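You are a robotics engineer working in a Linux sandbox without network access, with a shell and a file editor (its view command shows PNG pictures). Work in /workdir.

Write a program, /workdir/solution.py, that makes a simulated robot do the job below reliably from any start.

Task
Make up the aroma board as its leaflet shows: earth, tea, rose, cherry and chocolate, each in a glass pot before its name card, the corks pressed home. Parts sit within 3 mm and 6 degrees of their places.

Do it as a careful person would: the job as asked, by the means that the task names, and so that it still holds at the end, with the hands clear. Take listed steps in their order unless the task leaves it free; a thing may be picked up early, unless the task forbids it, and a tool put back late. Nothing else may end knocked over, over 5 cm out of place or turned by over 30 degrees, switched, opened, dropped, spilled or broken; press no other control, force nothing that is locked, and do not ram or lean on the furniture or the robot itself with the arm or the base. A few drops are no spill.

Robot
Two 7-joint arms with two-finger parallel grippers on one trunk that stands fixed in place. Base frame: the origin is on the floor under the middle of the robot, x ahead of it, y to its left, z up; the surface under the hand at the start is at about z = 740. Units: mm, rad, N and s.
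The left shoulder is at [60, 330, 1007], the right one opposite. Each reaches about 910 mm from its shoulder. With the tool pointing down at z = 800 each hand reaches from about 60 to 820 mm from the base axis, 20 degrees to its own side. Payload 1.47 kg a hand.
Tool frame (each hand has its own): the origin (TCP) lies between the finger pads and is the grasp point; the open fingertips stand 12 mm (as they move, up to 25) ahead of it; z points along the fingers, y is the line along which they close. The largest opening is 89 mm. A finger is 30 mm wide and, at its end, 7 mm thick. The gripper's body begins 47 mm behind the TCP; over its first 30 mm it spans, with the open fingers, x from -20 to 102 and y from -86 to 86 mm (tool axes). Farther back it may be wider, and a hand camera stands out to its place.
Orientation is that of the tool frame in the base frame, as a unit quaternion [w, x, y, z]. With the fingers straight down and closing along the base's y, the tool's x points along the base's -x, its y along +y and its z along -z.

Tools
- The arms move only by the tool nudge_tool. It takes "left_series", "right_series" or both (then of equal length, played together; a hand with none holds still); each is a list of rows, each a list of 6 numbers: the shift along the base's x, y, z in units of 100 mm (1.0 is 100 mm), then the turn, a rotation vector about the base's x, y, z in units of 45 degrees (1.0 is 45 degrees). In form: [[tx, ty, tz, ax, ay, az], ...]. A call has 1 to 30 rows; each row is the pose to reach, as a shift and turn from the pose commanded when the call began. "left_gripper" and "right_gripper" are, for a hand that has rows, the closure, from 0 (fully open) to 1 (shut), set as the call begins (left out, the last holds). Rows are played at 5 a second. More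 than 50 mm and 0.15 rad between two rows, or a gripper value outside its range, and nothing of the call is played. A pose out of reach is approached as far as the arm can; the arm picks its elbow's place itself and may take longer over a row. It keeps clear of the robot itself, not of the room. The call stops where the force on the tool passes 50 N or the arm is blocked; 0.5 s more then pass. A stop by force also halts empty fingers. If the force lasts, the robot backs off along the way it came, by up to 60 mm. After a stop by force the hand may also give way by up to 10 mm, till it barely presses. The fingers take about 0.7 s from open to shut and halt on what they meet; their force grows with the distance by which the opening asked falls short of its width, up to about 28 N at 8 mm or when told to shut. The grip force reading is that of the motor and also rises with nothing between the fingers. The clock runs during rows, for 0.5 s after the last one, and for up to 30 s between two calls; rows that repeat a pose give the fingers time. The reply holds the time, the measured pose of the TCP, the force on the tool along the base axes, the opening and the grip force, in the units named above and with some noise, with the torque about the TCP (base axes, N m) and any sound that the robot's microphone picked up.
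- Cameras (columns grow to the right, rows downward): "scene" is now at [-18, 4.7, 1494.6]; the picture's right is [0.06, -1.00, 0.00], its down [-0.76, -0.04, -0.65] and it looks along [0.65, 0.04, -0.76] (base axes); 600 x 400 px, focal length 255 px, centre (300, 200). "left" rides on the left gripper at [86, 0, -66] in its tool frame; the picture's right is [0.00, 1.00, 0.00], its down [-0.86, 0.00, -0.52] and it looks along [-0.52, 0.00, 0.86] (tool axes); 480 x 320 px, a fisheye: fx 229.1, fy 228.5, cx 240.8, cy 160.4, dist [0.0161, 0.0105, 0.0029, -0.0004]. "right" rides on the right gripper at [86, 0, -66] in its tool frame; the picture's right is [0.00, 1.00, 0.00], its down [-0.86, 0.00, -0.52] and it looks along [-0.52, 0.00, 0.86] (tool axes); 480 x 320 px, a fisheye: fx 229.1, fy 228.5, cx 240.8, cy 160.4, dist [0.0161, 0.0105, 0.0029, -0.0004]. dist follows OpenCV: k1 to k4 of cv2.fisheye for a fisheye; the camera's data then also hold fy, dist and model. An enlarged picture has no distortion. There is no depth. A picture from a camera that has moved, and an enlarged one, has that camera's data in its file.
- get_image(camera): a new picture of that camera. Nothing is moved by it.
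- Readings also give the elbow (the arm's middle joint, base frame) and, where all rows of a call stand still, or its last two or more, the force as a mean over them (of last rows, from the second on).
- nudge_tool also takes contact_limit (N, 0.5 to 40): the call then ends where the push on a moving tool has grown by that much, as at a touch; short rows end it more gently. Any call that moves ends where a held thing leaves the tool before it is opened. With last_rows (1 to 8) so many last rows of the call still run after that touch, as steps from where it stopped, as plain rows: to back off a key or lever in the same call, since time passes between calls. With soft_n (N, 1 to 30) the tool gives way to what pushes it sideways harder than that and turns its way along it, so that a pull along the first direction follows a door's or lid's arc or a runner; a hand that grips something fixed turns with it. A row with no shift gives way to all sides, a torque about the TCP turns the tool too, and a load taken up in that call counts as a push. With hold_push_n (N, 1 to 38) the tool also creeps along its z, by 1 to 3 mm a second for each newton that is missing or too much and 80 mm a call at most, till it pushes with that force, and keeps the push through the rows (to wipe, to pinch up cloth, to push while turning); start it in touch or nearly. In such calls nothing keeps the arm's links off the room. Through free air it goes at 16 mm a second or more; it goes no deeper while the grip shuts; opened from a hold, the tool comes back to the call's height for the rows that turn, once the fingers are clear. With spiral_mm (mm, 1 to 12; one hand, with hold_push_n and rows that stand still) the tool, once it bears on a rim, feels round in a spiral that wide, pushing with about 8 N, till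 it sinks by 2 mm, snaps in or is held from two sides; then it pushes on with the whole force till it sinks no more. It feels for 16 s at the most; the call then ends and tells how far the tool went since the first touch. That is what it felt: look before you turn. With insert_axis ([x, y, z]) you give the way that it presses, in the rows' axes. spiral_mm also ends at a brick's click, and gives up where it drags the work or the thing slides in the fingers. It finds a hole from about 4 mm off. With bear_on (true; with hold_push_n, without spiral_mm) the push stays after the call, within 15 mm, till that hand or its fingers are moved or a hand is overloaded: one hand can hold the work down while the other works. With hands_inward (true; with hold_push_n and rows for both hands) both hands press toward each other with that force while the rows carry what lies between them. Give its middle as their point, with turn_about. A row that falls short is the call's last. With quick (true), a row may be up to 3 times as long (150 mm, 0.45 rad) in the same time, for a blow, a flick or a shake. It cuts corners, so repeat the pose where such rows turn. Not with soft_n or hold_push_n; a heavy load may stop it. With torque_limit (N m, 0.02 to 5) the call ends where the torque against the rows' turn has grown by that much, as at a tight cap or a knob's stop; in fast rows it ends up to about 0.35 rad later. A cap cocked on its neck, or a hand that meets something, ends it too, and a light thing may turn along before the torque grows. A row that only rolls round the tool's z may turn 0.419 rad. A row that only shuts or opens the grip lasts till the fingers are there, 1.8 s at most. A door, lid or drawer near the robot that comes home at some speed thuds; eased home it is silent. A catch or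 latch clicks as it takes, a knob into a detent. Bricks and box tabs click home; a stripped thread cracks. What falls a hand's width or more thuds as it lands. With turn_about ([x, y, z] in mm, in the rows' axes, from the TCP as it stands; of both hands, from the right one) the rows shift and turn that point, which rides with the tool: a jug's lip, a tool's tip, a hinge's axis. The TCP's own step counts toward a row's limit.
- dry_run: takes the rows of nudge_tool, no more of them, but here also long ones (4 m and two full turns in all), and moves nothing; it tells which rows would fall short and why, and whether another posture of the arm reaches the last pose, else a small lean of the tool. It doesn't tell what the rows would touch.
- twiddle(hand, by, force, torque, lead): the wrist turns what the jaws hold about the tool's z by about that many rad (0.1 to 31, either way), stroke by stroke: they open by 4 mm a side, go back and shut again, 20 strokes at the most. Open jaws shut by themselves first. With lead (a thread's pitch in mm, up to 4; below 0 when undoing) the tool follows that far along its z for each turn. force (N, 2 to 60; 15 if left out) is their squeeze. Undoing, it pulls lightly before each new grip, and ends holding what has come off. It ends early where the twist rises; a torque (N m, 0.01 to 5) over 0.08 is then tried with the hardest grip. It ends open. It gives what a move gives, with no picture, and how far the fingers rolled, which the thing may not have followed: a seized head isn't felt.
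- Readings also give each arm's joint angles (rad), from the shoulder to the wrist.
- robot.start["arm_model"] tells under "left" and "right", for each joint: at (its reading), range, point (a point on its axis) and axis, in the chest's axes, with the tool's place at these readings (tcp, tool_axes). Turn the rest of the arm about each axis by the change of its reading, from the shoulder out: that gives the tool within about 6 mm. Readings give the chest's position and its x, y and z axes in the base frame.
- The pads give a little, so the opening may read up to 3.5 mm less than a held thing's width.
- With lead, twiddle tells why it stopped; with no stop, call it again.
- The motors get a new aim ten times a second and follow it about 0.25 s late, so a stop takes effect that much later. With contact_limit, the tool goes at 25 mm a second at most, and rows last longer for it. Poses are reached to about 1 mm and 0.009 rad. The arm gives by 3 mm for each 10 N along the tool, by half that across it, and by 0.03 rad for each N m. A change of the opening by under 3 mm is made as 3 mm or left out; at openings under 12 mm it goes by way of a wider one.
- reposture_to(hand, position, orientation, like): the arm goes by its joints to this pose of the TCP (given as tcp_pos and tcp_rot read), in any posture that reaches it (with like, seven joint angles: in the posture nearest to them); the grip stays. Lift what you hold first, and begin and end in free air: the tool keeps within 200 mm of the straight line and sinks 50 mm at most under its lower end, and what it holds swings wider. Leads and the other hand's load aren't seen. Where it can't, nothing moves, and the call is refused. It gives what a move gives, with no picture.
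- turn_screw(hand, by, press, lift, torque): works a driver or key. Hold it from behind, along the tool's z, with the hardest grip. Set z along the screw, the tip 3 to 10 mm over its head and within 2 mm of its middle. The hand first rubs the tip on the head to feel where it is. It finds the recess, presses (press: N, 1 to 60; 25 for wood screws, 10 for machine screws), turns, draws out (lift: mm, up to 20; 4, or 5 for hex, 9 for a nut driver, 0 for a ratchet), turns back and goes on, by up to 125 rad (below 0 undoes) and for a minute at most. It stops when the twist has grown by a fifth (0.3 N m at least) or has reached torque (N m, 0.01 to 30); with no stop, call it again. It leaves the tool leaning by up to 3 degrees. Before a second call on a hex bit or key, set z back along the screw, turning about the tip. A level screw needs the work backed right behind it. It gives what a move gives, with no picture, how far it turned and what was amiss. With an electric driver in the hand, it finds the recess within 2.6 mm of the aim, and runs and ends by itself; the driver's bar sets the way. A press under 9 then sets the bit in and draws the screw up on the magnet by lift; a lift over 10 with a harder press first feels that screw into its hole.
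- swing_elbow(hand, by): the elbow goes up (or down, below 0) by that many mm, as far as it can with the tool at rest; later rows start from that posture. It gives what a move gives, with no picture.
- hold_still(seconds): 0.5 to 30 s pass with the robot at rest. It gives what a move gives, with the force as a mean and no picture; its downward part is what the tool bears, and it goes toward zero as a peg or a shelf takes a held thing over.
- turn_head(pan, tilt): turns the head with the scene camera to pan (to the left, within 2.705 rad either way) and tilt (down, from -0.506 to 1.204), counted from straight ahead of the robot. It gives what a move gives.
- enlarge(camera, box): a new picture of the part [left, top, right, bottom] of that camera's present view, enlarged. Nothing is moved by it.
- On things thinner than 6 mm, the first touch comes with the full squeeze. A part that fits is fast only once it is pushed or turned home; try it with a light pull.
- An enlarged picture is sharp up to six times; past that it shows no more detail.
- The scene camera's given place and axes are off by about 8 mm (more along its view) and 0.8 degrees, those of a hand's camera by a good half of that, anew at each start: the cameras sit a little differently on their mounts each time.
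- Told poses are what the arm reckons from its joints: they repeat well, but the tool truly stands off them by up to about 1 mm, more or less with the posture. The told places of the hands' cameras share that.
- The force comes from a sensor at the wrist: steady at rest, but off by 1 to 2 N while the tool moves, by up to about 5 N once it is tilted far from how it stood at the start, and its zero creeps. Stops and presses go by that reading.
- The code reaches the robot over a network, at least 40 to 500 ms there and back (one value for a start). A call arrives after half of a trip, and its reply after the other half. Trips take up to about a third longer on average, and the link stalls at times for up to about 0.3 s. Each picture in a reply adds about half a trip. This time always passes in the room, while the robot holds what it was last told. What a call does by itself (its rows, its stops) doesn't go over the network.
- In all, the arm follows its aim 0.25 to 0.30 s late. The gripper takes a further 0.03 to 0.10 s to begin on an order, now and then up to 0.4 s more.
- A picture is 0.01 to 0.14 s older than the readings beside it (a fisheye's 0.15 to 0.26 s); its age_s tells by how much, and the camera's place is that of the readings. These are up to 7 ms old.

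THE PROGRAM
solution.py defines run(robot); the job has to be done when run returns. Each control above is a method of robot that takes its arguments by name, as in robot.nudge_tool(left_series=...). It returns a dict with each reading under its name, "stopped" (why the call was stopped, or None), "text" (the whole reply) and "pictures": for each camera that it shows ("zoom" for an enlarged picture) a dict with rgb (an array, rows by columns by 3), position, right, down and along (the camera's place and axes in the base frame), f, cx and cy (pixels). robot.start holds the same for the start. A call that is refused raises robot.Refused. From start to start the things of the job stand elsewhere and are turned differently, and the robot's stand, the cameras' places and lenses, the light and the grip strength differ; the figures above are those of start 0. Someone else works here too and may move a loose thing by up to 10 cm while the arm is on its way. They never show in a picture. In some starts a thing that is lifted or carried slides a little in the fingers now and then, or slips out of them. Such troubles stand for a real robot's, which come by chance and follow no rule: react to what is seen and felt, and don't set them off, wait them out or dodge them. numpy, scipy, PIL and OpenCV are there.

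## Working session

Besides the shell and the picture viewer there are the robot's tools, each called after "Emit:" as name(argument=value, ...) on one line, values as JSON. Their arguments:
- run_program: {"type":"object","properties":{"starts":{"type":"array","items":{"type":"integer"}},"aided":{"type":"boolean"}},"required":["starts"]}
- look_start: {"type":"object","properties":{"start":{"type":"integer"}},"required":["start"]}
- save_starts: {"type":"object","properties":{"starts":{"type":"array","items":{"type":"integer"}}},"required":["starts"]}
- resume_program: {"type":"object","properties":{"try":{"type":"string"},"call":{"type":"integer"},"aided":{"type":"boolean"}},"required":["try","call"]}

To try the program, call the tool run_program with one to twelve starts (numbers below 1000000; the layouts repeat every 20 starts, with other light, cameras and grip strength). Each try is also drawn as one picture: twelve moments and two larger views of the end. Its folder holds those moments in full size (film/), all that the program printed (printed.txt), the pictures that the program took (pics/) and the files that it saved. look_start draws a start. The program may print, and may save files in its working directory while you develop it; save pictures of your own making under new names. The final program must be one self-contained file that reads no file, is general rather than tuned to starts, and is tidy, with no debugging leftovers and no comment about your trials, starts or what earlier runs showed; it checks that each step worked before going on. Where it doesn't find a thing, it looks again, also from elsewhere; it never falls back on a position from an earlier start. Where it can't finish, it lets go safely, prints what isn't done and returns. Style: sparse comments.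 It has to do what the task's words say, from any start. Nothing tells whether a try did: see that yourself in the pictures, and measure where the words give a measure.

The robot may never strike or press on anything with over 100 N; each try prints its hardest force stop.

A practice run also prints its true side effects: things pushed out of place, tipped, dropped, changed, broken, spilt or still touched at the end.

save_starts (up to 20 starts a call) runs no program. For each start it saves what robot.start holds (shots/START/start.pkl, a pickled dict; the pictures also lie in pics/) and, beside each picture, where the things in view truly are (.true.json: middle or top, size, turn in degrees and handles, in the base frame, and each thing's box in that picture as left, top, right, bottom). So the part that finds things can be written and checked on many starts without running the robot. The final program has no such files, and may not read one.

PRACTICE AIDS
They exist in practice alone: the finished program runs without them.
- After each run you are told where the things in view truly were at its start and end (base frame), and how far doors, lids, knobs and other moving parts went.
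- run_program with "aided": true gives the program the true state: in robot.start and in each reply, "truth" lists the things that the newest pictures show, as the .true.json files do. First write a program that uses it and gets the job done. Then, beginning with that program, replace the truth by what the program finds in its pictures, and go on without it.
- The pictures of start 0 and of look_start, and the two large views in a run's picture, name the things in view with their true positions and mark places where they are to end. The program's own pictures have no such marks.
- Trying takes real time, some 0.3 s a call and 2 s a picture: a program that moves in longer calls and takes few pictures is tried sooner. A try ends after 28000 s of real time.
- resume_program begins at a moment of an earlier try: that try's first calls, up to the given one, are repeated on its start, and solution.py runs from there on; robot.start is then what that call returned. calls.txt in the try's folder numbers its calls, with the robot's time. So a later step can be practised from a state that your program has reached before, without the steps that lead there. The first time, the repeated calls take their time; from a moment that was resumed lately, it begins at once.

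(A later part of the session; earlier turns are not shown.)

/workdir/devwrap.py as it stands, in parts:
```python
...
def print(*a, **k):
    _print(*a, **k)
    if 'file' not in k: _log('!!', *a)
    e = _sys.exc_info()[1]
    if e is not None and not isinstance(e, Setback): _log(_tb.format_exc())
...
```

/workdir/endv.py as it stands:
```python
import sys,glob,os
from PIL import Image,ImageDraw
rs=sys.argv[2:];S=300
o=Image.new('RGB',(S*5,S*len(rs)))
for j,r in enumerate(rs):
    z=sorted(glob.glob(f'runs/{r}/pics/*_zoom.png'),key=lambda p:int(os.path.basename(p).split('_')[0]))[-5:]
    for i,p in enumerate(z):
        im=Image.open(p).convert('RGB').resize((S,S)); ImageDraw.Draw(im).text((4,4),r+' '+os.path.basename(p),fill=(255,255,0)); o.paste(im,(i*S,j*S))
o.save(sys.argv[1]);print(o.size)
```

```bash
cd /workdir && cat src/e_plan.py; sed -n 1,66p src/d_arm.py; sed -n 160,220p src/d_arm.py
```

```text
# ---------------------------------------------------------------- planning

HEADINGS = np.arange(-180, 180, 15)
SEAT_HEIGHT = {'card': 40., 'pot': 26., 'aroma': 16., 'cork': 54.}
RIM_OVER_AROMA = 36.
GRAZE = 5.  # by this much the ground may stop the fingertips short beside a fallen card


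def seat_of(board, kind, index):
    place = np.array([SLOT_X * (kind == 'card'), (2 - index) * PITCH, SEAT_HEIGHT[kind] - SEAT_DEPTH])
    return board.pose @ Pose(place, np.eye(3))


class Room:
    """Distances to what stands on the table. Nothing there overhangs, so straight up is always free."""

    def __init__(self, site, things):
        self.site = site
        self.posts = [(h.p[:2], 12 * h.R[:2, 1], 11, site.mat.p[2] + 13) for h in site.holders]
        for t in things:
            if t.kind != 'card':
                long, radius = t.axis * t.half[2] * (t.kind != 'aroma'), t.half[0] + (t.kind == 'aroma')
            elif t.axis[2] > .9:
                long, radius = t.pose.R[:, 1] * t.half[1], 3 + t.half[2] * length(t.axis[:2])
            else:
                long, radius = t.axis * (t.half[2] - 14), t.half[1] + 3
            self.posts.append((t.p[:2], long[:2], radius, t.hull()[:, 2].max()))
        self.skyline = max([site.mat.p[2]] + [t.hull()[:, 2].max() for t in things
                                              if t.kind != 'card' and site.beyond_board(t.p) > 0])

    def aside(self, points):
        """For each thing, how far the points lie beside it, and its height."""
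        for middle, long, radius, height in self.posts:
            v = points[:, :2] - middle
            yield length(v - np.clip(v @ long / (long @ long + 1e-6), -1, 1)[:, None] * long) - radius, height

    def leaflet(self, points):
        """How far the points lie before the leaflet, which leans back behind the mat, and beside it."""
        x, y, z = self.site.mat.pose.into(points).T
        return MAT_HALF[0] + 20 + .2 * z - x, abs(y) - 220

    def clearance(self, points):
        site, top, z = self.site, self.site.board.p[2], points[:, 2]
        gaps = [z - top + BOARD_THICKNESS + MAT_THICKNESS, np.maximum(*self.leaflet(points)),
                np.maximum(site.beyond_mat(points), z - top + BOARD_THICKNESS),
                np.maximum(site.beyond_board(points), z - top)]
        low = points[z < top + 100]
        gaps += [np.maximum(aside, low[:, 2] - height) for aside, height in self.aside(low)]
        return min(gap.min(initial=30) for gap in gaps)

    def rise(self, points, margin):
        """How far the points have to go up to keep that margin."""
        floor = self.site.ground(points, margin)
        for aside, height in self.aside(points):
            floor = np.maximum(floor, height * (aside < margin))
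        before, beside = self.leaflet(points)
        return max((floor + margin - points[:, 2]).max(), (5 * (margin - before[beside < margin])).max(initial=0))


@dataclass
class Plan:
    cost: float
    hand: Hand
    pick: Pose
    grip: Pose  # the thing in the tool's frame
    width: float
    opening: float
    put: Pose = None
    aside: bool = False


def settled(thing):
    """The thing with a tidy frame: a round one upright if it nearly is, else with its y axis level."""
    tilt, (x, y, _) = angle(thing.axis, Z), thing.axis
    if thing.kind == 'card':
        return thing
    R = np.eye(3) if thing.kind == 'aroma' or tilt < 7 else turn(Z, np.degrees(np.arctan2(y, x))) @ turn(Y, tilt)
    return replace(thing, pose=Pose(thing.p, R))


def turns_of(kind):
    """The turns about its axis that leave such a thing as it is."""
    return (0, 180) if kind == 'card' else HEADINGS


def holds_on(thing):
    """Ways to hold a thing: the tool's turn against it, and choices of a cost, a height on the thing's axis,
    how far the fingertips reach past that, and how far off their middle it lies."""
    def leaning(leans, best, places):
        return [(tool_turn(lean, 0), [(((lean - best) / 20) ** 2 + cost, *place) for cost, *place in places])
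                for lean in leans]

    def either_way(leans, places):
        return [(tool_turn(sign * lean, 0), places) for lean in leans for sign in (1, -1)]
    if thing.kind == 'aroma':
        return [hold for lean in (0, 10, 20, 30) for hold in leaning([lean], 10, [
            (i + abs(off) / 2, 0, depth, off or -min(lean / 3, 6))
            for i, depth in enumerate((6, 4, 2.5)) for off in (0, -8, 8)])]
    if not fallen(thing):
        return {'card': leaning((25, 30, 35, 40), 30, [(0, 38, 23, 0), (6, 38, 12, 0)])
                + leaning((-15, 0, 15), 30, [(4, 38, 23, 0), (8, 38, 12, 0)]),
                'pot': leaning((-45, -35, -20, -5, 5, 15, 25, 35, 45), 18, [(0, 25, 23, 0)]),
                'cork': leaning((-45, -30, -15, 0, 10, 20, 30, 38), 12, [(0, 1.5, 0, 0)])}[thing.kind]
    if thing.kind == 'pot':
        return either_way((35, 45, 60, 75, 90), [(0, 12, 9, 0), (2, 0, 9, 0)])
    if thing.kind == 'cork':
        return (either_way((35, 45, 60), [(0, 11, 5, 0)]) + either_way((75, 90, 105), [(1, 16, 8, 0)])
                + either_way((135, 150, 165, 180), [(i + abs(off) / 4, height, 0, off)
                                                    for i, height in enumerate((8, 5)) for off in (0, -8, 8)]))
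    holds = either_way((0, 15, 30, 40), [(1, 38, 23, 0), (2, 38, 13, 0)])
    for lean in (45, 58, 68, 76, 90, 105, 120, 135, 150):
        depth = 5.5 / np.sin(np.radians(lean)) - 15 * abs(np.tan(np.radians(90 - lean)))
        for height in (16, 0, -22):
            holds += either_way([lean], [(2 * (height <= 0) + k, height, depth + 8 - 4 * k, 0) for k in (0, 2)])
        holds += [(turn(X, side) @ tool_turn(lean, 0), [(4, 0, depth, 0)]) for side in (-90, 90) if lean > 50]
    return holds


def grazes(thing):
    """Whether the fingertips have to go right down to the ground beside it."""
    return thing.kind == 'card' and fallen(thing)


def width_along(thing, direction):
    if thing.kind == 'card':
        return 2 * abs(direction @ thing.pose.R) @ thing.half
    return 2 * thing.half[1] if thing.rim is None else np.ptp(thing.rim @ direction)


def crowding(gap):
    return np.inf if gap < 1.2 else (max(6 - gap, 0) / 2) ** 2


def grasps(thing, hand, room, keep=None):
    """The best way to take the thing for each hold. keep: a pose of the tool to stay near."""
    found = []
    for hold, places in holds_on(thing):
        options = []
        for heading in turns_of(thing.kind):
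            frame = thing.pose @ Pose(np.zeros(3), turn(Z, heading))
            R = frame.R @ hold
            if R[2, 2] > -.42 or abs(R[2, 1]) > .45:
                continue
            width = width_along(thing, R[:, 1])
            for cost, height, depth, off in places:
                pick = Pose(frame.out(height * Z) - R @ [off, 0, tip_length(width) - depth], R)
                cost += (hand.strain(pick) + (heading_of(R) / 120) ** 2 + (R[2, 1] / .2) ** 2
                         + (width - 2 * thing.half[1]) / 3 * (thing.kind == 'aroma')
                         + (apart(pick, keep) / 30 if keep else 0))
                options.append((cost, pick, frame, width))
        best = None
        for cost, pick, frame, width in sorted(options, key=lambda o: o[0]):
            if cost >= (best.cost if best else np.inf):
                break
            for extra, margin in ((0, 14), (1.5, 8)):
                opening = min(width + margin, FULL_OPENING)
                points = np.vstack([gripper(round(width)), gripper(round(opening))])
                points = pick.out(points) + GRAZE * Z * (points[:, 2:] > 0) * grazes(thing)
                total = cost + extra + crowding(room.clearance(points))
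                if total < (best.cost if best else np.inf):
                    best = Plan(total, hand, pick, pick.inverse() @ frame, width, opening)
        if best:
            found.append(best)
    return found


def putting(kind, seat, hand, grip, width, room, lift=0.):
    """The cost and the tool's pose to bring a thing, held like that, to a seat."""
    best, points = (np.inf, None), gripper(min(round(width) + 8, 89))
    for heading in turns_of(kind):
        tool = seat @ Pose(np.zeros(3), turn(Z, heading)) @ grip.inverse()
        cost = hand.strain(tool) + (heading_of(tool.R) / 60) ** 2
        if cost < best[0] and abs(tool.R[2, 1]) < .45:
            cost += crowding(room.clearance(tool.out(points) + lift * Z))
            best = min(best, (cost, tool), key=lambda o: o[0])
    return best


def best_plan(kind, ways, seat, room, lift):
    """The cheapest of these ways to take a thing that also gets it to within lift of the seat, or None."""
    best = None
    for way in sorted(ways, key=lambda w: w.cost):
        if best and way.cost > best.cost:
            break
        cost, put = putting(kind, seat, way.hand, way.grip, way.width, room, lift)
        if way.cost + cost < (best.cost if best else np.inf):
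            best = replace(way, cost=way.cost + cost, put=put)
    return best


def plan_seating(kind, ways, seat, room):
    """A plan that seats the thing, held so that the camera looks down on it; or None."""
    ways = [way for way in ways if way.grip.R[0, 2] > (-.55 if kind == 'card' else -.1)]
    return best_plan(kind, ways, seat, room, (RIM_OVER_AROMA + 20) * (kind == 'aroma'))


def free_spots(room, thing, R):
    """Poses with that turn in which the thing would rest level with space about it, the nearest first."""
    site, hull = room.site, replace(thing, pose=Pose(np.zeros(3), R)).hull()
    spots = grid([400, -400], [720, 401], 20).reshape(-1, 3)
    under = spots[:, None] + hull[::3]
    spots = spots[(site.ground(under, 5).max(1) == site.ground(under, -5).min(1)) & (site.beyond_board(spots) > 45)]
    spots[:, 2] = site.ground(spots) - hull[:, 2].min()
    tried = []
    for spot in sorted(spots, key=lambda s: length(s - thing.p) + abs(s[1])):
        if all(length(spot - other) > 35 for other in tried) and room.clearance(spot + hull + 12 * Z) > 11:
            tried.append(spot)
            yield Pose(spot, R)


def plan_aside(thing, ways, room):
    """A plan that puts the thing down where it can be taken in a better way: upright or, failing that,
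    lying with its top away from the robot."""
    upright = [turn(Z, yaw) for yaw in ((0, -45, 45, 90) if thing.kind == 'card' else (0,))]
    flat = [turn(Z, yaw) @ turn(Y, 90) for yaw in (0, -45, 45, -90, 90)]
    for rank, R in enumerate(upright + flat if ways else []):
        lift = GRAZE if rank < len(upright) else 12
        plans = [best_plan(thing.kind, ways, spot, room, lift) for spot in islice(free_spots(room, thing, R), 10)]
        for plan in sorted(filter(None, plans), key=lambda p: p.cost):
            if grasps(settled(standing(thing.kind, plan.put @ plan.grip)), plan.hand, room):
                return replace(plan, cost=plan.cost + 20 + 3 * rank, aside=True)
    return None


def vantage(hand, at, room, distance=225., lean=28., heading=0., normal=None):
    """The tool's pose for a look at a point, or at a face with that normal, from above; or None."""
    options = []
    for a in (5, 15, 25, 35, 45, 55, 62):
        for b in HEADINGS:
            R = tool_turn(a, b)
            ray = R @ turn(Y, 8) @ CAMERA.R[:, 2]
            tool = Pose(at - distance * ray - R @ CAMERA.p, R)
            cost = hand.strain(tool) + ((a - lean) / 12) ** 2 + (((b - heading + 180) % 360 - 180) / 40) ** 2
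            options.append((cost + (0 if normal is None else 100 * max(.42 - abs(ray @ normal), 0)), tool))
    points = gripper(FULL_OPENING)
    return next((tool for cost, tool in sorted(options, key=lambda o: o[0])
                 if cost < np.inf and room.clearance(tool.out(points)) > 14), None)


def route(hand, goal, room, opening):
    """Waypoints to goal that keep the gripper and its load clear. A load goes round the board rather
    than high over it, so that it can't fall far."""
    start, board = hand.aim, room.site.board.pose
    points = np.vstack([gripper(round(hand.opening)), gripper(round(opening))])
    points = points[(points @ start.R[2] < 140) | (points @ goal.R[2] < 140)]
    detours = [[]]
    if hand.load:
        points = np.vstack([points, hand.load.hull()[::2] - 6 * start.R[2]])
        for lane in (BOARD_FRONT - 55, BOARD_BACK + 28):
            a, b = (board.out(board.into(pose.p) * Y + lane * X) for pose in (start, goal))
            detours += [[a], [b], [a, b]]
    options = []
    for detour in detours:
        places = np.array([start.p, *detour, goal.p]) * [1, 1, 0]
        covered = np.cumsum(np.r_[0, length(np.diff(places, axis=0)) + 1e-3])
        poses = [Pose(p, part_way(start, goal, s / covered[-1]).R) for p, s in zip(places, covered)]
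        swept = np.vstack([pose.out(points) for pose in [poses[0], *along(poses, 15)]])
        z = max(room.rise(swept, 11), room.skyline + 4 - swept[:, 2].min(), min(start.p[2], goal.p[2]))
        if all(hand.strain(pose.shifted(z * Z)) < np.inf for pose in poses[1:-1]):
            options.append((z + .08 * covered[-1] + 3 * len(detour), z, poses))
    _, z, poses = min(options, key=lambda o: o[0])
    path = [pose.shifted(z * Z) for pose in poses]
    return path[int(z < start.p[2] + 2):len(path) - int(z < goal.p[2] + 2)] + [goal]


# ---------------------------------------------------------------- the arms

FULL_OPENING = 88.9
CAMERA = Pose(np.array([86., 0, -66]), np.array([[0, 1, 0], [-.854, 0, -.52], [-.52, 0, .854]]).T)
EASY_POSTURE = [-.4, -.1, 0., 1.9, 0., 1.3, 0.]


class Setback(Exception):
    """A step didn't work; it may be tried again."""


class Shortfall(Setback):
    """The arm didn't get to where it was sent."""


def tool_turn(lean, heading):
    """Fingers down and leaning forward, the camera on the far side."""
    return turn(Z, heading) @ turn(Y, -lean) @ np.diag([1., -1, -1])


def heading_of(R):
    ahead = np.cross(Z, R[:, 1])
    return np.degrees(np.arctan2(ahead[1], ahead[0]))


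def tip_length(opening):
    """How far the fingertips stand ahead of the tool's origin."""
    return np.sqrt(55 ** 2 - (opening / 2 - 9) ** 2) - 30


def finger(opening, side):
    w, tip = opening / 2, tip_length(opening)
    parts = [shell([-15, w, tip - 12], [15, w + 7, tip], 7.5), shell([-15, w, tip - 42], [15, w + 14, tip - 13], 15)]
    return np.vstack(parts) * [1, side, 1]


@lru_cache(maxsize=200)
def gripper(opening):
    """Points on the gripper, its camera and the wrist, in the tool's frame."""
    w, tip = opening / 2, tip_length(opening)
    links = [shell([-18, -w - out, tip - back], [18, w + out, tip - back], 14) for out, back in ((31, 60), (46, 75))]
    body = [shell([-23, -50, -47], [33, 50, -47], 14), shell([-55, -50, -85], [70, 50, -85], 18),
            shell([70, -25, -100], [102, 25, -58], 17), *(circle(55, z, 12)[0] for z in (-130, -180, -240))]
    return np.vstack([finger(opening, -1), finger(opening, 1), *links, *body])


def way_out(tool):
    """Upward, in the plane between the fingers."""
    return unit(Z - tool.R[2, 1] * tool.R[:, 1])


def part_way(a, b, share):
    return Pose(a.p + (b.p - a.p) * share, spin(rotvec(b.R @ a.R.T) * share) @ a.R)


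def between(a, b, step, turn_step=6.5):
    """Poses from a (left out) to b in even steps."""
    count = max(1, int(np.ceil(max(length(b.p - a.p) / step, apart(a, b) / turn_step))))
    return [part_way(a, b, k / count) for k in range(1, count + 1)]


def along(poses, step, turn_step=6.5):
    return [p for a, b in zip(poses, poses[1:]) for p in between(a, b, step, turn_step)]

    def feel(self, by, limit=3., step=4.):
        """Moves slowly until something is touched. Returns whether it was."""
        stopped = self.play(between(self.aim, self.aim.shifted(by), step), contact_limit=limit)
        if stopped and 'force' not in stopped:
            raise Setback(stopped.split(';')[0])
        return bool(stopped)

    def set_opening(self, opening):
        self.play([self.aim] * 3, opening)

    def grip(self, width):
        """Closes in small steps, just until the fingers hold."""
        for opening in np.arange(width - 3, width - 14, -3.2):
            self.set_opening(opening)
            if self.opening > opening + 1.2 and self.squeeze > 8:
                break

    def holds(self):
        return self.opening > 12 and self.squeeze > 5

    def let_go(self, wider, up):
        self.load = None
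        self.set_opening(self.opening + wider)
        self.move(self.aim.shifted(up * way_out(self.aim)))

    def reposture(self, pose):
        x, y, z, w = Rotation.from_matrix(pose.R).as_quat().tolist()
        try:
            reply = self.robot.reposture_to(hand=self.side, position=pose.p.tolist(), orientation=[w, x, y, z],
                                            like=EASY_POSTURE)
        except self.robot.Refused:
            return False
        self.note(reply)
        there = not reply['stopped'] and length(self.pose.p - pose.p) < 8
        self.aim = pose if there else self.pose
        return there

    def look(self, at, half=120):
        """An enlarged picture about a point. Empty fingers are masked in it."""
        ray = (self.pose @ CAMERA).into(at)
        pixel = 229 * np.radians(angle(ray, Z)) * unit(ray[:2]) + [240, 160]
        u, v = np.clip(pixel, half, np.array([480, 320]) - half).astype(int).tolist()
        picture = self.robot.enlarge(camera=self.side, box=[u - half, v - half, u + half, v + half])
        view = View(picture['pictures']['zoom'], self.mount)
        if not self.load:
            self.mask(view)
        return view

    def mask(self, view):
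        for side in (-1, 1):
            view.hide(self.pose.out(finger(self.opening + 2 * bool(self.load), side) * [1.15, 1, 1] + Z))
        if self.load:
            view.hide(self.held().hull())

    def held(self):
        return replace(self.load, pose=self.pose @ self.load.pose)
```

```bash
cd /workdir && ls runs; ls runs/015_start17; cat tr2.py | head -40; ls shots | head -3; ls shots/0 shots/0/pics; python - <<'E'
import json,glob
d=json.load(open(glob.glob('shots/0/pics/*scene.true.json')[0]))
for t in (d if isinstance(d,list) else d.get('things',d)):
    print(t)
E
```

```text
002_start1
003_start0
004_start0
005_start0
006_start0
007_start0
008_start0
009_start0
010_start1
010_start16
010_start17
010_start2
010_start3
010_start4
010_start5
010_start7
010_start8
010_start9
011_start0
011_start1
011_start2
011_start3
012_start0
012_start1
012_start10
012_start11
012_start2
012_start3
012_start4
012_start5
012_start6
012_start7
012_start8
012_start9
013_start0
013_start7
013_start9
014_start10
014_start11
014_start17
014_start2
014_start5
014_start6
015_start11
015_start14
015_start17
015_start4
016_start0
016_start13
016_start7
016_start9
017_start1
017_start8
018_start20
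018_start21
018_start22
018_start23
calls.txt
film
film.png
log.txt
pics
pics.pkl
printed.txt
solution.py
import pickle,sys,numpy as np
# true moves of things that are not held and not at a seat
for run in sys.argv[1:]:
    P=pickle.load(open(f'/workdir/runs/{run}/pics.pkl','rb')); last={}; print('==',run)
    for p in P:
        st=p['state']
        for t in p['truth'] or []:
            if not isinstance(t,dict): continue
            k=t['name']; c=np.array(t['centre'],float); L=last.setdefault(k,[])
            if any(h['load'] and np.linalg.norm(h['p']-c)<75 for h in st['hands'].values()): continue
            if not any(np.linalg.norm(c-o)<3 and abs(t['tilt']-ti)<5 for o,ti in L):
                L.append((c,t['tilt']))
                seat=('card' in k and abs(c[0]-665)<5 and abs(c[2]-802)<2) or ('card' not in k and abs(c[0]-611)<9 and c[2]>770 and (t['tilt']<3 or not ('pot' in k or 'cork' in k)))
                if p['n']>8 and not seat: print(' ',p['n'],p['who'][:24],k,c.tolist(),'tilt',t['tilt'],'yaw',t['yaw'])
0
1
10
shots/0:
pics
start.pkl

shots/0/pics:
000_left.json
000_left.png
000_left.true.json
000_right.json
000_right.png
000_right.true.json
000_scene.json
000_scene.png
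000_scene.true.json
{'name': 'small glass pot', 'centre': [493.0, 110.0, 776.0], 'size': [46.0, 46.0, 52.0], 'yaw': -105.0, 'tilt': 0, 'foot_top_z': [750.0, 802.0], 'box': [271, 212, 286, 231]}
{'name': 'earth clod', 'centre': [510.0, 14.0, 761.0], 'size': [26.0, 25.0, 23.0], 'yaw': -58.0, 'tilt': 0, 'foot_top_z': [750.0, 773.0], 'box': [303, 217, 311, 225]}
{'name': 'earth name card', 'centre': [756.0, 50.0, 790.0], 'size': [50.0, 5.0, 80.0], 'yaw': -90.0, 'tilt': 0, 'foot_top_z': [750.0, 830.0], 'box': [294, 160, 305, 175]}
{'name': 'small glass pot', 'centre': [596.0, 336.0, 776.0], 'size': [46.0, 46.0, 52.0], 'yaw': 120.0, 'tilt': 0, 'foot_top_z': [750.0, 802.0], 'box': [214, 187, 229, 204]}
{'name': 'pressed tea ball', 'centre': [494.0, 326.0, 760.0], 'size': [27.0, 26.0, 21.0], 'yaw': 100.0, 'tilt': 0, 'foot_top_z': [750.0, 771.0], 'box': [214, 217, 222, 225]}
{'name': 'tea name card', 'centre': [756.0, -110.0, 790.0], 'size': [50.0, 5.0, 80.0], 'yaw': -90.0, 'tilt': 0, 'foot_top_z': [750.0, 830.0]}
{'name': 'small glass pot', 'centre': [679.0, 406.0, 776.0], 'size': [46.0, 46.0, 52.0], 'yaw': -26.0, 'tilt': 0, 'foot_top_z': [750.0, 802.0], 'box': [202, 171, 216, 188]}
{'name': 'dried rose bud', 'centre': [517.0, -129.0, 763.0], 'size': [24.0, 23.0, 27.0], 'yaw': 127.0, 'tilt': 0, 'foot_top_z': [750.0, 777.0], 'box': [344, 217, 351, 225]}
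{'name': 'rose name card', 'centre': [756.0, 210.0, 790.0], 'size': [50.0, 5.0, 80.0], 'yaw': -90.0, 'tilt': 0, 'foot_top_z': [750.0, 830.0], 'box': [254, 158, 269, 174]}
{'name': 'small glass pot', 'centre': [796.0, 312.0, 776.0], 'size': [46.0, 46.0, 52.0], 'yaw': 30.0, 'tilt': 0, 'foot_top_z': [750.0, 802.0], 'box': [233, 153, 246, 169]}
{'name': 'cherry', 'centre': [416.0, 235.0, 751.0], 'size': [24.0, 23.0, 22.0], 'yaw': -69.0, 'tilt': 102, 'foot_top_z': [734.0, 768.0], 'box': [236, 239, 243, 246]}
{'name': 'cherry name card', 'centre': [756.0, -30.0, 790.0], 'size': [50.0, 5.0, 80.0], 'yaw': -90.0, 'tilt': 0, 'foot_top_z': [750.0, 830.0], 'box': [314, 169, 326, 176]}
{'name': 'small glass pot', 'centre': [509.0, 407.0, 776.0], 'size': [46.0, 46.0, 52.0], 'yaw': -73.0, 'tilt': 0, 'foot_top_z': [750.0, 802.0], 'box': [186, 204, 204, 223]}
{'name': 'chocolate praline', 'centre': [464.0, -32.0, 749.0], 'size': [24.0, 23.0, 19.0], 'yaw': -158.0, 'tilt': 0, 'foot_top_z': [740.0, 759.0], 'box': [316, 231, 323, 240]}
{'name': 'chocolate name card', 'centre': [756.0, 130.0, 790.0], 'size': [50.0, 5.0, 80.0], 'yaw': -90.0, 'tilt': 0, 'foot_top_z': [750.0, 830.0], 'box': [274, 159, 288, 174]}
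{'name': 'wide cork stopper', 'centre': [542.0, -364.0, 752.0], 'size': [47.0, 47.0, 24.0], 'yaw': 158.0, 'tilt': 0, 'foot_top_z': [740.0, 764.0], 'box': [406, 213, 421, 227]}
```

```bash
cd /workdir && cat > ar.py <<'E'
import pickle,sys,glob,numpy as np
for run in sorted(glob.glob('runs/01[2-5]_start*')):
    try: P=pickle.load(open(f'{run}/pics.pkl','rb'))
    except Exception as e: continue
    last={}; pots=[]; first={}
    for p in P:
        for t in p['truth'] or []:
            if not isinstance(t,dict): continue
            if 'pot' in t['name']:
                c=np.array(t['centre'])
                if abs(c[2]-788)<1.5 and abs(c[0]-611)<3: pots.append(c)
            elif 'card' not in t['name'] and 'cork' not in t['name']: last[t['name']]=t; first.setdefault(t['name'],t)
    out=[]
    for k,t in sorted(last.items()):
        c=np.array(t['centre'])
        if not pots: continue
        q=min(pots[::-1],key=lambda o:round(np.linalg.norm((o-c)[:2])/20))
        d=(c-q)[:2]
        if np.linalg.norm(d)<15: out.append(f"{k.split()[-1][:6]} {d[0]:+.0f},{d[1]:+.0f} t{first[k]['tilt']}>{t['tilt']}")
    print(run[5:],' | '.join(out))
E
python ar.py
```

```text
012_start0 
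012_start1 cherry +1,+0 t0>0 | pralin +3,-4 t0>134 | bud +0,+0 t0>0 | clod +2,+1 t136>136 | ball +2,+0 t0>0
012_start10 
012_start11 
012_start2 
012_start3 cherry +6,+1 t0>79 | pralin +1,+1 t0>0 | bud -3,-1 t0>0 | clod +0,+2 t0>0 | ball -3,+0 t0>0
012_start4 cherry -6,-4 t0>180 | pralin +0,+5 t94>180 | bud +5,+0 t0>0 | clod +0,+2 t0>0 | ball +1,+0 t0>0
012_start5 cherry -4,+7 t0>71 | pralin +2,+0 t0>0 | bud +4,+6 t0>32 | clod -1,+2 t0>0 | ball -3,+5 t0>0
012_start6 
012_start7 cherry -1,-7 t0>44 | pralin -4,+3 t0>94 | bud +6,-2 t0>0 | clod -1,+0 t0>0 | ball -3,-4 t0>0
012_start8 cherry +5,-1 t0>180 | pralin +0,+5 t0>134 | bud +4,+1 t99>99 | clod -1,-1 t0>0 | ball +3,-1 t0>0
012_start9 cherry -4,-6 t0>79 | bud -2,-6 t0>33 | clod +0,-1 t0>0 | ball -4,+1 t0>0
013_start0 
013_start7 
013_start9 
014_start10 cherry +1,-5 t0>0 | pralin -2,+6 t0>0 | bud +2,+0 t0>0 | clod +0,+0 t0>0 | ball -2,+0 t0>0
014_start11 cherry +3,+5 t0>180 | bud +3,+0 t0>0 | clod +1,+2 t0>0 | ball +0,+1 t0>0
014_start17 cherry +5,-5 t0>43 | bud +3,-7 t0>29 | clod +5,-4 t136>102 | ball -4,+4 t0>0
014_start2 cherry -2,+1 t0>0 | pralin +0,-4 t0>134 | bud +1,+2 t0>0 | clod -1,+1 t0>0 | ball -1,-1 t0>0
014_start5 cherry -3,+2 t0>180 | pralin +0,+1 t0>0 | bud +2,-1 t0>0 | clod -1,-1 t0>0 | ball +0,-4 t0>0
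014_start6 cherry -1,+3 t0>101 | pralin +4,-2 t0>134 | bud +1,+0 t0>0 | clod +0,-1 t0>0 | ball -1,-1 t0>0
015_start11 cherry +0,+1 t0>0 | pralin -3,-7 t0>94 | bud +0,-3 t0>0 | clod +2,+0 t0>0 | ball -2,-4 t0>0
015_start14 cherry +5,-6 t0>84 | pralin -6,+5 t0>134 | bud +1,+0 t0>0 | clod +1,-2 t136>136 | ball +0,-5 t0>0
015_start17 cherry +2,+4 t0>101 | pralin +2,+0 t0>0 | bud +1,+2 t0>0 | clod +6,-2 t136>102 | ball -3,+3 t0>0
015_start4 cherry -8,-3 t0>42 | pralin -4,+0 t94>180 | bud +1,+0 t0>0 | clod +1,+2 t0>0 | ball -4,-3 t0>0
```

Emit:
run_program(starts=[24,25,26,27,28,29,30,37], aided=false)

```text
start 24: the program ran to its end; ended at 924 s after 668 calls; force stops 0; side effects: none; picture: runs/019_start24/film.png
truly, at the start (base frame, mm): small glass pot middle [446.0, 188.0, 766.0], turned -12.0 degrees; earth clod middle [516.0, 66.0, 761.0], turned 19.0 degrees; earth name card middle [756.0, 50.0, 790.0], turned -90.0 degrees; small glass pot middle [642.0, 419.0, 776.0], turned 160.0 degrees; pressed tea ball middle [531.0, 301.0, 760.0], turned -105.0 degrees; tea name card middle [756.0, -110.0, 790.0], turned -90.0 degrees; small glass pot middle [802.0, 359.0, 776.0], turned 155.0 degrees; dried rose bud middle [545.0, -120.0, 763.0], turned -37.0 degrees; rose name card middle [756.0, 210.0, 790.0], turned -90.0 degrees; small glass pot middle [650.0, 280.0, 776.0], turned -21.0 degrees; cherry middle [526.0, 144.0, 761.0], turned -44.0 degrees; cherry name card middle [756.0, -30.0, 790.0], turned -90.0 degrees; small glass pot middle [714.0, 450.0, 772.0], turned -13.0 degrees; chocolate praline middle [460.0, 340.0, 751.0], turned -93.0 degrees; chocolate name card middle [756.0, 130.0, 790.0], turned -90.0 degrees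; wide cork stopper middle [472.0, -100.0, 760.0], turned 165.0 degrees
truly, at the end (base frame, mm): small glass pot middle [611.0, -21.0, 788.0], turned -42.0 degrees; earth clod middle [613.0, 194.0, 778.0], turned 24.0 degrees; earth name card middle [664.0, 194.0, 802.0], turned -90.0 degrees; small glass pot middle [611.0, 195.0, 788.0], turned 160.0 degrees; pressed tea ball middle [610.0, 123.0, 777.0], turned -105.0 degrees; tea name card middle [666.0, 123.0, 802.0], turned -90.0 degrees; small glass pot middle [611.0, -93.0, 788.0], turned 139.0 degrees; dried rose bud middle [612.0, 52.0, 780.0], turned -38.0 degrees; rose name card middle [666.0, 50.0, 802.0], turned -90.0 degrees; small glass pot middle [611.0, 122.0, 788.0], turned -21.0 degrees; cherry middle [612.0, -23.0, 778.0], turned -53.0 degrees; cherry name card middle [665.0, -21.0, 802.0], turned -90.0 degrees; small glass pot middle [611.0, 51.0, 788.0], turned -87.0 degrees; chocolate praline middle [608.0, -90.0, 778.0], turned -82.0 degrees; chocolate name card middle [666.0, -94.0, 802.0], turned -90.0 degrees; wide cork stopper middle [611.0, -21.0, 816.0], turned -176.0 degrees
chocolate aroma: the aroma has slipped out
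The aroma board is made up.

start 25: the program ran to its end; ended at 1228 s after 899 calls; force stops 0; side effects: none; picture: runs/019_start25/film.png
truly, at the start (base frame, mm): small glass pot middle [450.0, 262.0, 766.0], turned -13.0 degrees; earth clod middle [501.0, -94.0, 761.0], turned 136.0 degrees; earth name card middle [756.0, 0.0, 790.0], turned -90.0 degrees; small glass pot middle [490.0, 367.0, 776.0], turned 92.0 degrees; pressed tea ball middle [444.0, -110.0, 750.0], turned 7.0 degrees; tea name card middle [756.0, -160.0, 790.0], turned -90.0 degrees; small glass pot middle [613.0, 270.0, 776.0], turned 100.0 degrees; dried rose bud middle [483.0, 135.0, 763.0], turned 156.0 degrees; rose name card middle [756.0, 160.0, 790.0], turned -90.0 degrees; small glass pot middle [671.0, 384.0, 776.0], turned 157.0 degrees; cherry middle [515.0, 192.0, 761.0], turned -30.0 degrees; cherry name card middle [756.0, -80.0, 790.0], turned -90.0 degrees; small glass pot middle [764.0, 288.0, 776.0], turned 20.0 degrees; chocolate praline middle [455.0, -38.0, 749.0], turned -154.0 degrees; chocolate name card middle [756.0, 80.0, 790.0], turned -90.0 degrees; wide cork stopper middle [470.0, -232.0, 759.0], turned 83.0 degrees
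truly, at the end (base frame, mm): small glass pot middle [609.0, -144.0, 788.0], turned -58.0 degrees; earth clod middle [611.0, 145.0, 778.0], turned 126.0 degrees; earth name card middle [665.0, 145.0, 802.0], turned -90.0 degrees; small glass pot middle [611.0, 0.0, 788.0], turned 77.0 degrees; pressed tea ball middle [614.0, 67.0, 777.0], turned 18.0 degrees; tea name card middle [666.0, 72.0, 802.0], turned -90.0 degrees; small glass pot middle [611.0, 73.0, 788.0], turned 84.0 degrees; dried rose bud middle [612.0, 1.0, 780.0], turned 169.0 degrees; rose name card middle [665.0, 0.0, 802.0], turned -90.0 degrees; small glass pot middle [611.0, 144.0, 788.0], turned 142.0 degrees; cherry middle [611.0, -79.0, 778.0], turned 51.0 degrees; cherry name card middle [665.0, -72.0, 802.0], turned -90.0 degrees; small glass pot middle [610.0, -72.0, 788.0], turned 6.0 degrees; chocolate praline middle [610.0, -138.0, 776.0], turned -124.0 degrees; chocolate name card middle [665.0, -144.0, 802.0], turned -90.0 degrees; wide cork stopper middle [611.0, 144.0, 816.0], turned 66.0 degrees
chocolate cork: stopped in row 4 (right hand): the force on the tool changed by as much as was asked
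chocolate cork: the cork isn't where it was
chocolate cork: none is within reach
chocolate cork: the cork isn't where it was
chocolate cork: none is within reach
Not done: chocolate cork

start 26: the program ran to its end; ended at 1068 s after 759 calls; force stops 0; side effects: none; picture: runs/019_start26/film.png
truly, at the start (base frame, mm): small glass pot middle [518.0, 145.0, 776.0], turned 52.0 degrees; earth clod middle [456.0, -142.0, 751.0], turned 139.0 degrees; earth name card middle [756.0, 50.0, 790.0], turned -90.0 degrees; small glass pot middle [643.0, 358.0, 776.0], turned -110.0 degrees; pressed tea ball middle [435.0, 166.0, 750.0], turned -150.0 degrees; tea name card middle [756.0, -110.0, 790.0], turned -90.0 degrees; small glass pot middle [629.0, 279.0, 776.0], turned -22.0 degrees; dried rose bud middle [523.0, 53.0, 763.0], turned -167.0 degrees; rose name card middle [756.0, 210.0, 790.0], turned -90.0 degrees; small glass pot middle [520.0, 455.0, 771.0], turned -168.0 degrees; cherry middle [461.0, 6.0, 751.0], turned -109.0 degrees; cherry name card middle [756.0, -30.0, 790.0], turned -90.0 degrees; small glass pot middle [758.0, 284.0, 776.0], turned 105.0 degrees; chocolate praline middle [466.0, -238.0, 749.0], turned -71.0 degrees; chocolate name card middle [756.0, 130.0, 790.0], turned -90.0 degrees; wide cork stopper middle [579.0, -194.0, 762.0], turned 25.0 degrees
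truly, at the end (base frame, mm): small glass pot middle [611.0, -21.0, 788.0], turned 37.0 degrees; earth clod middle [610.0, 193.0, 778.0], turned 144.0 degrees; earth name card middle [664.0, 194.0, 802.0], turned -90.0 degrees; small glass pot middle [610.0, 194.0, 788.0], turned -110.0 degrees; pressed tea ball middle [610.0, 122.0, 777.0], turned -157.0 degrees; tea name card middle [665.0, 122.0, 802.0], turned -90.0 degrees; small glass pot middle [611.0, 122.0, 788.0], turned -23.0 degrees; dried rose bud middle [611.0, 50.0, 780.0], turned -162.0 degrees; rose name card middle [665.0, 50.0, 802.0], turned -90.0 degrees; small glass pot middle [610.0, -94.0, 788.0], turned 158.0 degrees; cherry middle [605.0, -23.0, 778.0], turned -89.0 degrees; cherry name card middle [666.0, -22.0, 802.0], turned -90.0 degrees; small glass pot middle [611.0, 50.0, 788.0], turned 91.0 degrees; chocolate praline middle [613.0, -89.0, 778.0], turned 139.0 degrees; chocolate name card middle [664.0, -94.0, 802.0], turned -90.0 degrees; wide cork stopper middle [610.0, 194.0, 816.0], turned 71.0 degrees
earth aroma: the aroma has slipped out
The aroma board is made up.

start 27: the program ran to its end; ended at 1011 s after 744 calls; force stops 0; side effects: none; picture: runs/019_start27/film.png
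truly, at the start (base frame, mm): small glass pot middle [486.0, 365.0, 776.0], turned 11.0 degrees; earth clod middle [435.0, -78.0, 751.0], turned 21.0 degrees; earth name card middle [756.0, 100.0, 790.0], turned -90.0 degrees; small glass pot middle [779.0, 354.0, 776.0], turned 164.0 degrees; pressed tea ball middle [494.0, 281.0, 760.0], turned 113.0 degrees; tea name card middle [756.0, -60.0, 790.0], turned -90.0 degrees; small glass pot middle [678.0, 414.0, 776.0], turned 83.0 degrees; dried rose bud middle [486.0, 217.0, 763.0], turned 147.0 degrees; rose name card middle [756.0, 260.0, 790.0], turned -90.0 degrees; small glass pot middle [654.0, 504.0, 771.0], turned -10.0 degrees; cherry middle [544.0, 13.0, 761.0], turned -161.0 degrees; cherry name card middle [756.0, 20.0, 790.0], turned -90.0 degrees; small glass pot middle [754.0, 429.0, 776.0], turned -42.0 degrees; chocolate praline middle [430.0, 242.0, 749.0], turned -85.0 degrees; chocolate name card middle [756.0, 180.0, 790.0], turned -90.0 degrees; wide cork stopper middle [440.0, -14.0, 752.0], turned 16.0 degrees
truly, at the end (base frame, mm): small glass pot middle [611.0, 29.0, 788.0], turned 11.0 degrees; earth clod middle [608.0, 245.0, 778.0], turned 88.0 degrees; earth name card middle [666.0, 244.0, 802.0], turned -90.0 degrees; small glass pot middle [611.0, 100.0, 788.0], turned 149.0 degrees; pressed tea ball middle [610.0, 172.0, 777.0], turned 98.0 degrees; tea name card middle [666.0, 172.0, 802.0], turned -90.0 degrees; small glass pot middle [611.0, 172.0, 788.0], turned 81.0 degrees; dried rose bud middle [614.0, 104.0, 780.0], turned 133.0 degrees; rose name card middle [666.0, 100.0, 802.0], turned -90.0 degrees; small glass pot middle [611.0, -43.0, 788.0], turned -71.0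 degrees; cherry middle [610.0, 28.0, 778.0], turned -153.0 degrees; cherry name card middle [664.0, 28.0, 802.0], turned -90.0 degrees; small glass pot middle [610.0, 244.0, 788.0], turned -43.0 degrees; chocolate praline middle [606.0, -37.0, 776.0], turned -91.0 degrees; chocolate name card middle [665.0, -44.0, 802.0], turned 90.0 degrees; wide cork stopper middle [610.0, 244.0, 816.0], turned 46.0 degrees
chocolate card: the card has slipped out
The aroma board is made up.

start 28: the program ran to its end; ended at 1176 s after 789 calls; force stops 0; side effects: none; picture: runs/019_start28/film.png
truly, at the start (base frame, mm): small glass pot middle [444.0, 203.0, 766.0], turned 43.0 degrees; earth clod middle [428.0, -30.0, 751.0], turned 108.0 degrees; earth name card middle [756.0, 100.0, 790.0], turned -90.0 degrees; small glass pot middle [584.0, 435.0, 776.0], turned -90.0 degrees; pressed tea ball middle [521.0, 79.0, 760.0], turned -147.0 degrees; tea name card middle [756.0, -60.0, 790.0], turned -90.0 degrees; small glass pot middle [488.0, 406.0, 776.0], turned 72.0 degrees; dried rose bud middle [455.0, -30.0, 751.0], turned -90.0 degrees; rose name card middle [756.0, 260.0, 790.0], turned -90.0 degrees; small glass pot middle [675.0, 506.0, 771.0], turned 138.0 degrees; cherry middle [443.0, 99.0, 751.0], turned 55.0 degrees; cherry name card middle [756.0, 20.0, 790.0], turned -90.0 degrees; small glass pot middle [765.0, 452.0, 776.0], turned 22.0 degrees; chocolate praline middle [444.0, -132.0, 749.0], turned -58.0 degrees; chocolate name card middle [756.0, 180.0, 790.0], turned -90.0 degrees; wide cork stopper middle [519.0, 149.0, 762.0], turned 12.0 degrees
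truly, at the end (base frame, mm): small glass pot middle [611.0, 29.0, 788.0], turned 13.0 degrees; earth clod middle [611.0, 246.0, 778.0], turned 107.0 degrees; earth name card middle [666.0, 243.0, 802.0], turned -90.0 degrees; small glass pot middle [611.0, 101.0, 788.0], turned -105.0 degrees; pressed tea ball middle [611.0, 171.0, 777.0], turned -107.0 degrees; tea name card middle [665.0, 171.0, 802.0], turned -90.0 degrees; small glass pot middle [610.0, 173.0, 788.0], turned 71.0 degrees; dried rose bud middle [607.0, 95.0, 778.0], turned -94.0 degrees; rose name card middle [665.0, 100.0, 802.0], turned -90.0 degrees; small glass pot middle [610.0, -43.0, 788.0], turned 110.0 degrees; cherry middle [611.0, 26.0, 778.0], turned 65.0 degrees; cherry name card middle [665.0, 28.0, 802.0], turned -90.0 degrees; small glass pot middle [612.0, 244.0, 788.0], turned 7.0 degrees; chocolate praline middle [611.0, -35.0, 778.0], turned 19.0 degrees; chocolate name card middle [665.0, -45.0, 802.0], turned -90.0 degrees; wide cork stopper middle [612.0, 244.0, 816.0], turned 27.0 degrees
earth pot: the pot has moved
The aroma board is made up.

start 29: the program ran to its end; ended at 887 s after 657 calls; force stops 0; side effects: none; picture: runs/019_start29/film.png
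truly, at the start (base frame, mm): small glass pot middle [496.0, 0.0, 776.0], turned 23.0 degrees; earth clod middle [533.0, -99.0, 761.0], turned -136.0 degrees; earth name card middle [756.0, -200.0, 790.0], turned -90.0 degrees; small glass pot middle [749.0, 134.0, 776.0], turned 36.0 degrees; pressed tea ball middle [484.0, -113.0, 760.0], turned -100.0 degrees; tea name card middle [756.0, -360.0, 790.0], turned -90.0 degrees; small glass pot middle [667.0, 38.0, 776.0], turned -165.0 degrees; dried rose bud middle [438.0, -115.0, 753.0], turned 55.0 degrees; rose name card middle [756.0, -40.0, 790.0], turned -90.0 degrees; small glass pot middle [510.0, 183.0, 776.0], turned 180.0 degrees; cherry middle [480.0, -453.0, 761.0], turned 97.0 degrees; cherry name card middle [756.0, -280.0, 790.0], turned -90.0 degrees; small glass pot middle [767.0, 47.0, 776.0], turned 128.0 degrees; chocolate praline middle [492.0, -539.0, 759.0], turned -130.0 degrees; chocolate name card middle [756.0, -120.0, 790.0], turned -90.0 degrees; wide cork stopper middle [430.0, -175.0, 752.0], turned -88.0 degrees
truly, at the end (base frame, mm): small glass pot middle [610.0, -128.0, 788.0], turned -8.0 degrees; earth clod middle [613.0, -58.0, 778.0], turned -157.0 degrees; earth name card middle [666.0, -55.0, 802.0], turned -90.0 degrees; small glass pot middle [611.0, -56.0, 788.0], turned 36.0 degrees; pressed tea ball middle [610.0, -129.0, 777.0], turned -83.0 degrees; tea name card middle [664.0, -127.0, 802.0], turned -90.0 degrees; small glass pot middle [612.0, -272.0, 788.0], turned 149.0 degrees; dried rose bud middle [612.0, -201.0, 780.0], turned 0.0 degrees; rose name card middle [666.0, -200.0, 802.0], turned -90.0 degrees; small glass pot middle [611.0, -200.0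, 788.0], turned 135.0 degrees; cherry middle [606.0, -275.0, 778.0], turned -163.0 degrees; cherry name card middle [666.0, -272.0, 802.0], turned -90.0 degrees; small glass pot middle [611.0, -344.0, 788.0], turned 98.0 degrees; chocolate praline middle [610.0, -352.0, 776.0], turned -97.0 degrees; chocolate name card middle [666.0, -344.0, 802.0], turned -90.0 degrees; wide cork stopper middle [611.0, -56.0, 816.0], turned -59.0 degrees
The aroma board is made up.

start 30: the program ran to its end; ended at 1105 s after 731 calls; force stops 0; side effects: none; picture: runs/019_start30/film.png
truly, at the start (base frame, mm): small glass pot middle [516.0, 142.0, 776.0], turned -9.0 degrees; earth clod middle [508.0, -218.0, 761.0], turned 8.0 degrees; earth name card middle [756.0, 0.0, 790.0], turned -90.0 degrees; small glass pot middle [603.0, 403.0, 771.0], turned 54.0 degrees; pressed tea ball middle [447.0, 107.0, 750.0], turned 31.0 degrees; tea name card middle [756.0, -160.0, 790.0], turned -90.0 degrees; small glass pot middle [487.0, 364.0, 776.0], turned 173.0 degrees; dried rose bud middle [431.0, -5.0, 753.0], turned 89.0 degrees; rose name card middle [756.0, 160.0, 790.0], turned -90.0 degrees; small glass pot middle [734.0, 352.0, 776.0], turned -78.0 degrees; cherry middle [504.0, -170.0, 761.0], turned 100.0 degrees; cherry name card middle [756.0, -80.0, 790.0], turned -90.0 degrees; small glass pot middle [755.0, 232.0, 776.0], turned -119.0 degrees; chocolate praline middle [485.0, -3.0, 759.0], turned -127.0 degrees; chocolate name card middle [756.0, 80.0, 790.0], turned -90.0 degrees; wide cork stopper middle [503.0, -372.0, 762.0], turned 109.0 degrees
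truly, at the end (base frame, mm): small glass pot middle [610.0, -143.0, 788.0], turned -24.0 degrees; earth clod middle [610.0, 144.0, 778.0], turned 40.0 degrees; earth name card middle [666.0, 144.0, 802.0], turned -90.0 degrees; small glass pot middle [611.0, -71.0, 788.0], turned 40.0 degrees; pressed tea ball middle [610.0, 75.0, 777.0], turned 51.0 degrees; tea name card middle [667.0, 73.0, 802.0], turned -90.0 degrees; small glass pot middle [610.0, 1.0, 788.0], turned 157.0 degrees; dried rose bud middle [610.0, -1.0, 780.0], turned 48.0 degrees; rose name card middle [666.0, 0.0, 802.0], turned -90.0 degrees; small glass pot middle [610.0, 145.0, 788.0], turned -93.0 degrees; cherry middle [612.0, -72.0, 778.0], turned 95.0 degrees; cherry name card middle [666.0, -72.0, 802.0], turned -90.0 degrees; small glass pot middle [611.0, 73.0, 788.0], turned -133.0 degrees; chocolate praline middle [614.0, -144.0, 776.0], turned -143.0 degrees; chocolate name card middle [665.0, -144.0, 802.0], turned -90.0 degrees; wide cork stopper middle [610.0, -143.0, 816.0], turned 108.0 degrees
The aroma board is made up.

start 37: the program ran to its end; ended at 1012 s after 671 calls; force stops 0; side effects: none; picture: runs/019_start37/film.png
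truly, at the start (base frame, mm): small glass pot middle [435.0, 55.0, 763.0], turned -91.0 degrees; earth clod middle [446.0, 154.0, 752.0], turned -149.0 degrees; earth name card middle [756.0, 0.0, 790.0], turned -90.0 degrees; small glass pot middle [727.0, 244.0, 776.0], turned -4.0 degrees; pressed tea ball middle [459.0, -8.0, 750.0], turned -33.0 degrees; tea name card middle [756.0, -160.0, 790.0], turned -90.0 degrees; small glass pot middle [592.0, 266.0, 776.0], turned -36.0 degrees; dried rose bud middle [439.0, -210.0, 753.0], turned 93.0 degrees; rose name card middle [756.0, 160.0, 790.0], turned -90.0 degrees; small glass pot middle [510.0, 349.0, 776.0], turned -89.0 degrees; cherry middle [481.0, -186.0, 761.0], turned -86.0 degrees; cherry name card middle [756.0, -80.0, 790.0], turned -90.0 degrees; small glass pot middle [752.0, 342.0, 776.0], turned 145.0 degrees; chocolate praline middle [541.0, -39.0, 759.0], turned 18.0 degrees; chocolate name card middle [756.0, 80.0, 790.0], turned -90.0 degrees; wide cork stopper middle [455.0, -67.0, 752.0], turned -103.0 degrees
truly, at the end (base frame, mm): small glass pot middle [610.0, -143.0, 788.0], turned 93.0 degrees; earth clod middle [610.0, 148.0, 779.0], turned -177.0 degrees; earth name card middle [666.0, 144.0, 802.0], turned -90.0 degrees; small glass pot middle [611.0, 72.0, 788.0], turned -19.0 degrees; pressed tea ball middle [611.0, 76.0, 777.0], turned -60.0 degrees; tea name card middle [666.0, 72.0, 802.0], turned -90.0 degrees; small glass pot middle [611.0, 144.0, 788.0], turned -51.0 degrees; dried rose bud middle [611.0, 0.0, 780.0], turned 124.0 degrees; rose name card middle [666.0, 0.0, 802.0], turned -90.0 degrees; small glass pot middle [611.0, -73.0, 788.0], turned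 -104.0 degrees; cherry middle [607.0, -79.0, 778.0], turned -63.0 degrees; cherry name card middle [666.0, -72.0, 802.0], turned -90.0 degrees; small glass pot middle [610.0, 0.0, 788.0], turned 131.0 degrees; chocolate praline middle [612.0, -137.0, 778.0], turned 143.0 degrees; chocolate name card middle [664.0, -144.0, 802.0], turned -90.0 degrees; wide cork stopper middle [611.0, 144.0, 816.0], turned -102.0 degrees
chocolate pot: the pot isn't where it was
The aroma board is made up.
```

```bash
cd /workdir && python endv.py end019a.png 019_start24 019_start25 019_start26 019_start27; python endv.py end019b.png 019_start28 019_start29 019_start30 019_start37
```

```text
(1500, 1200)
(1500, 1200)
```

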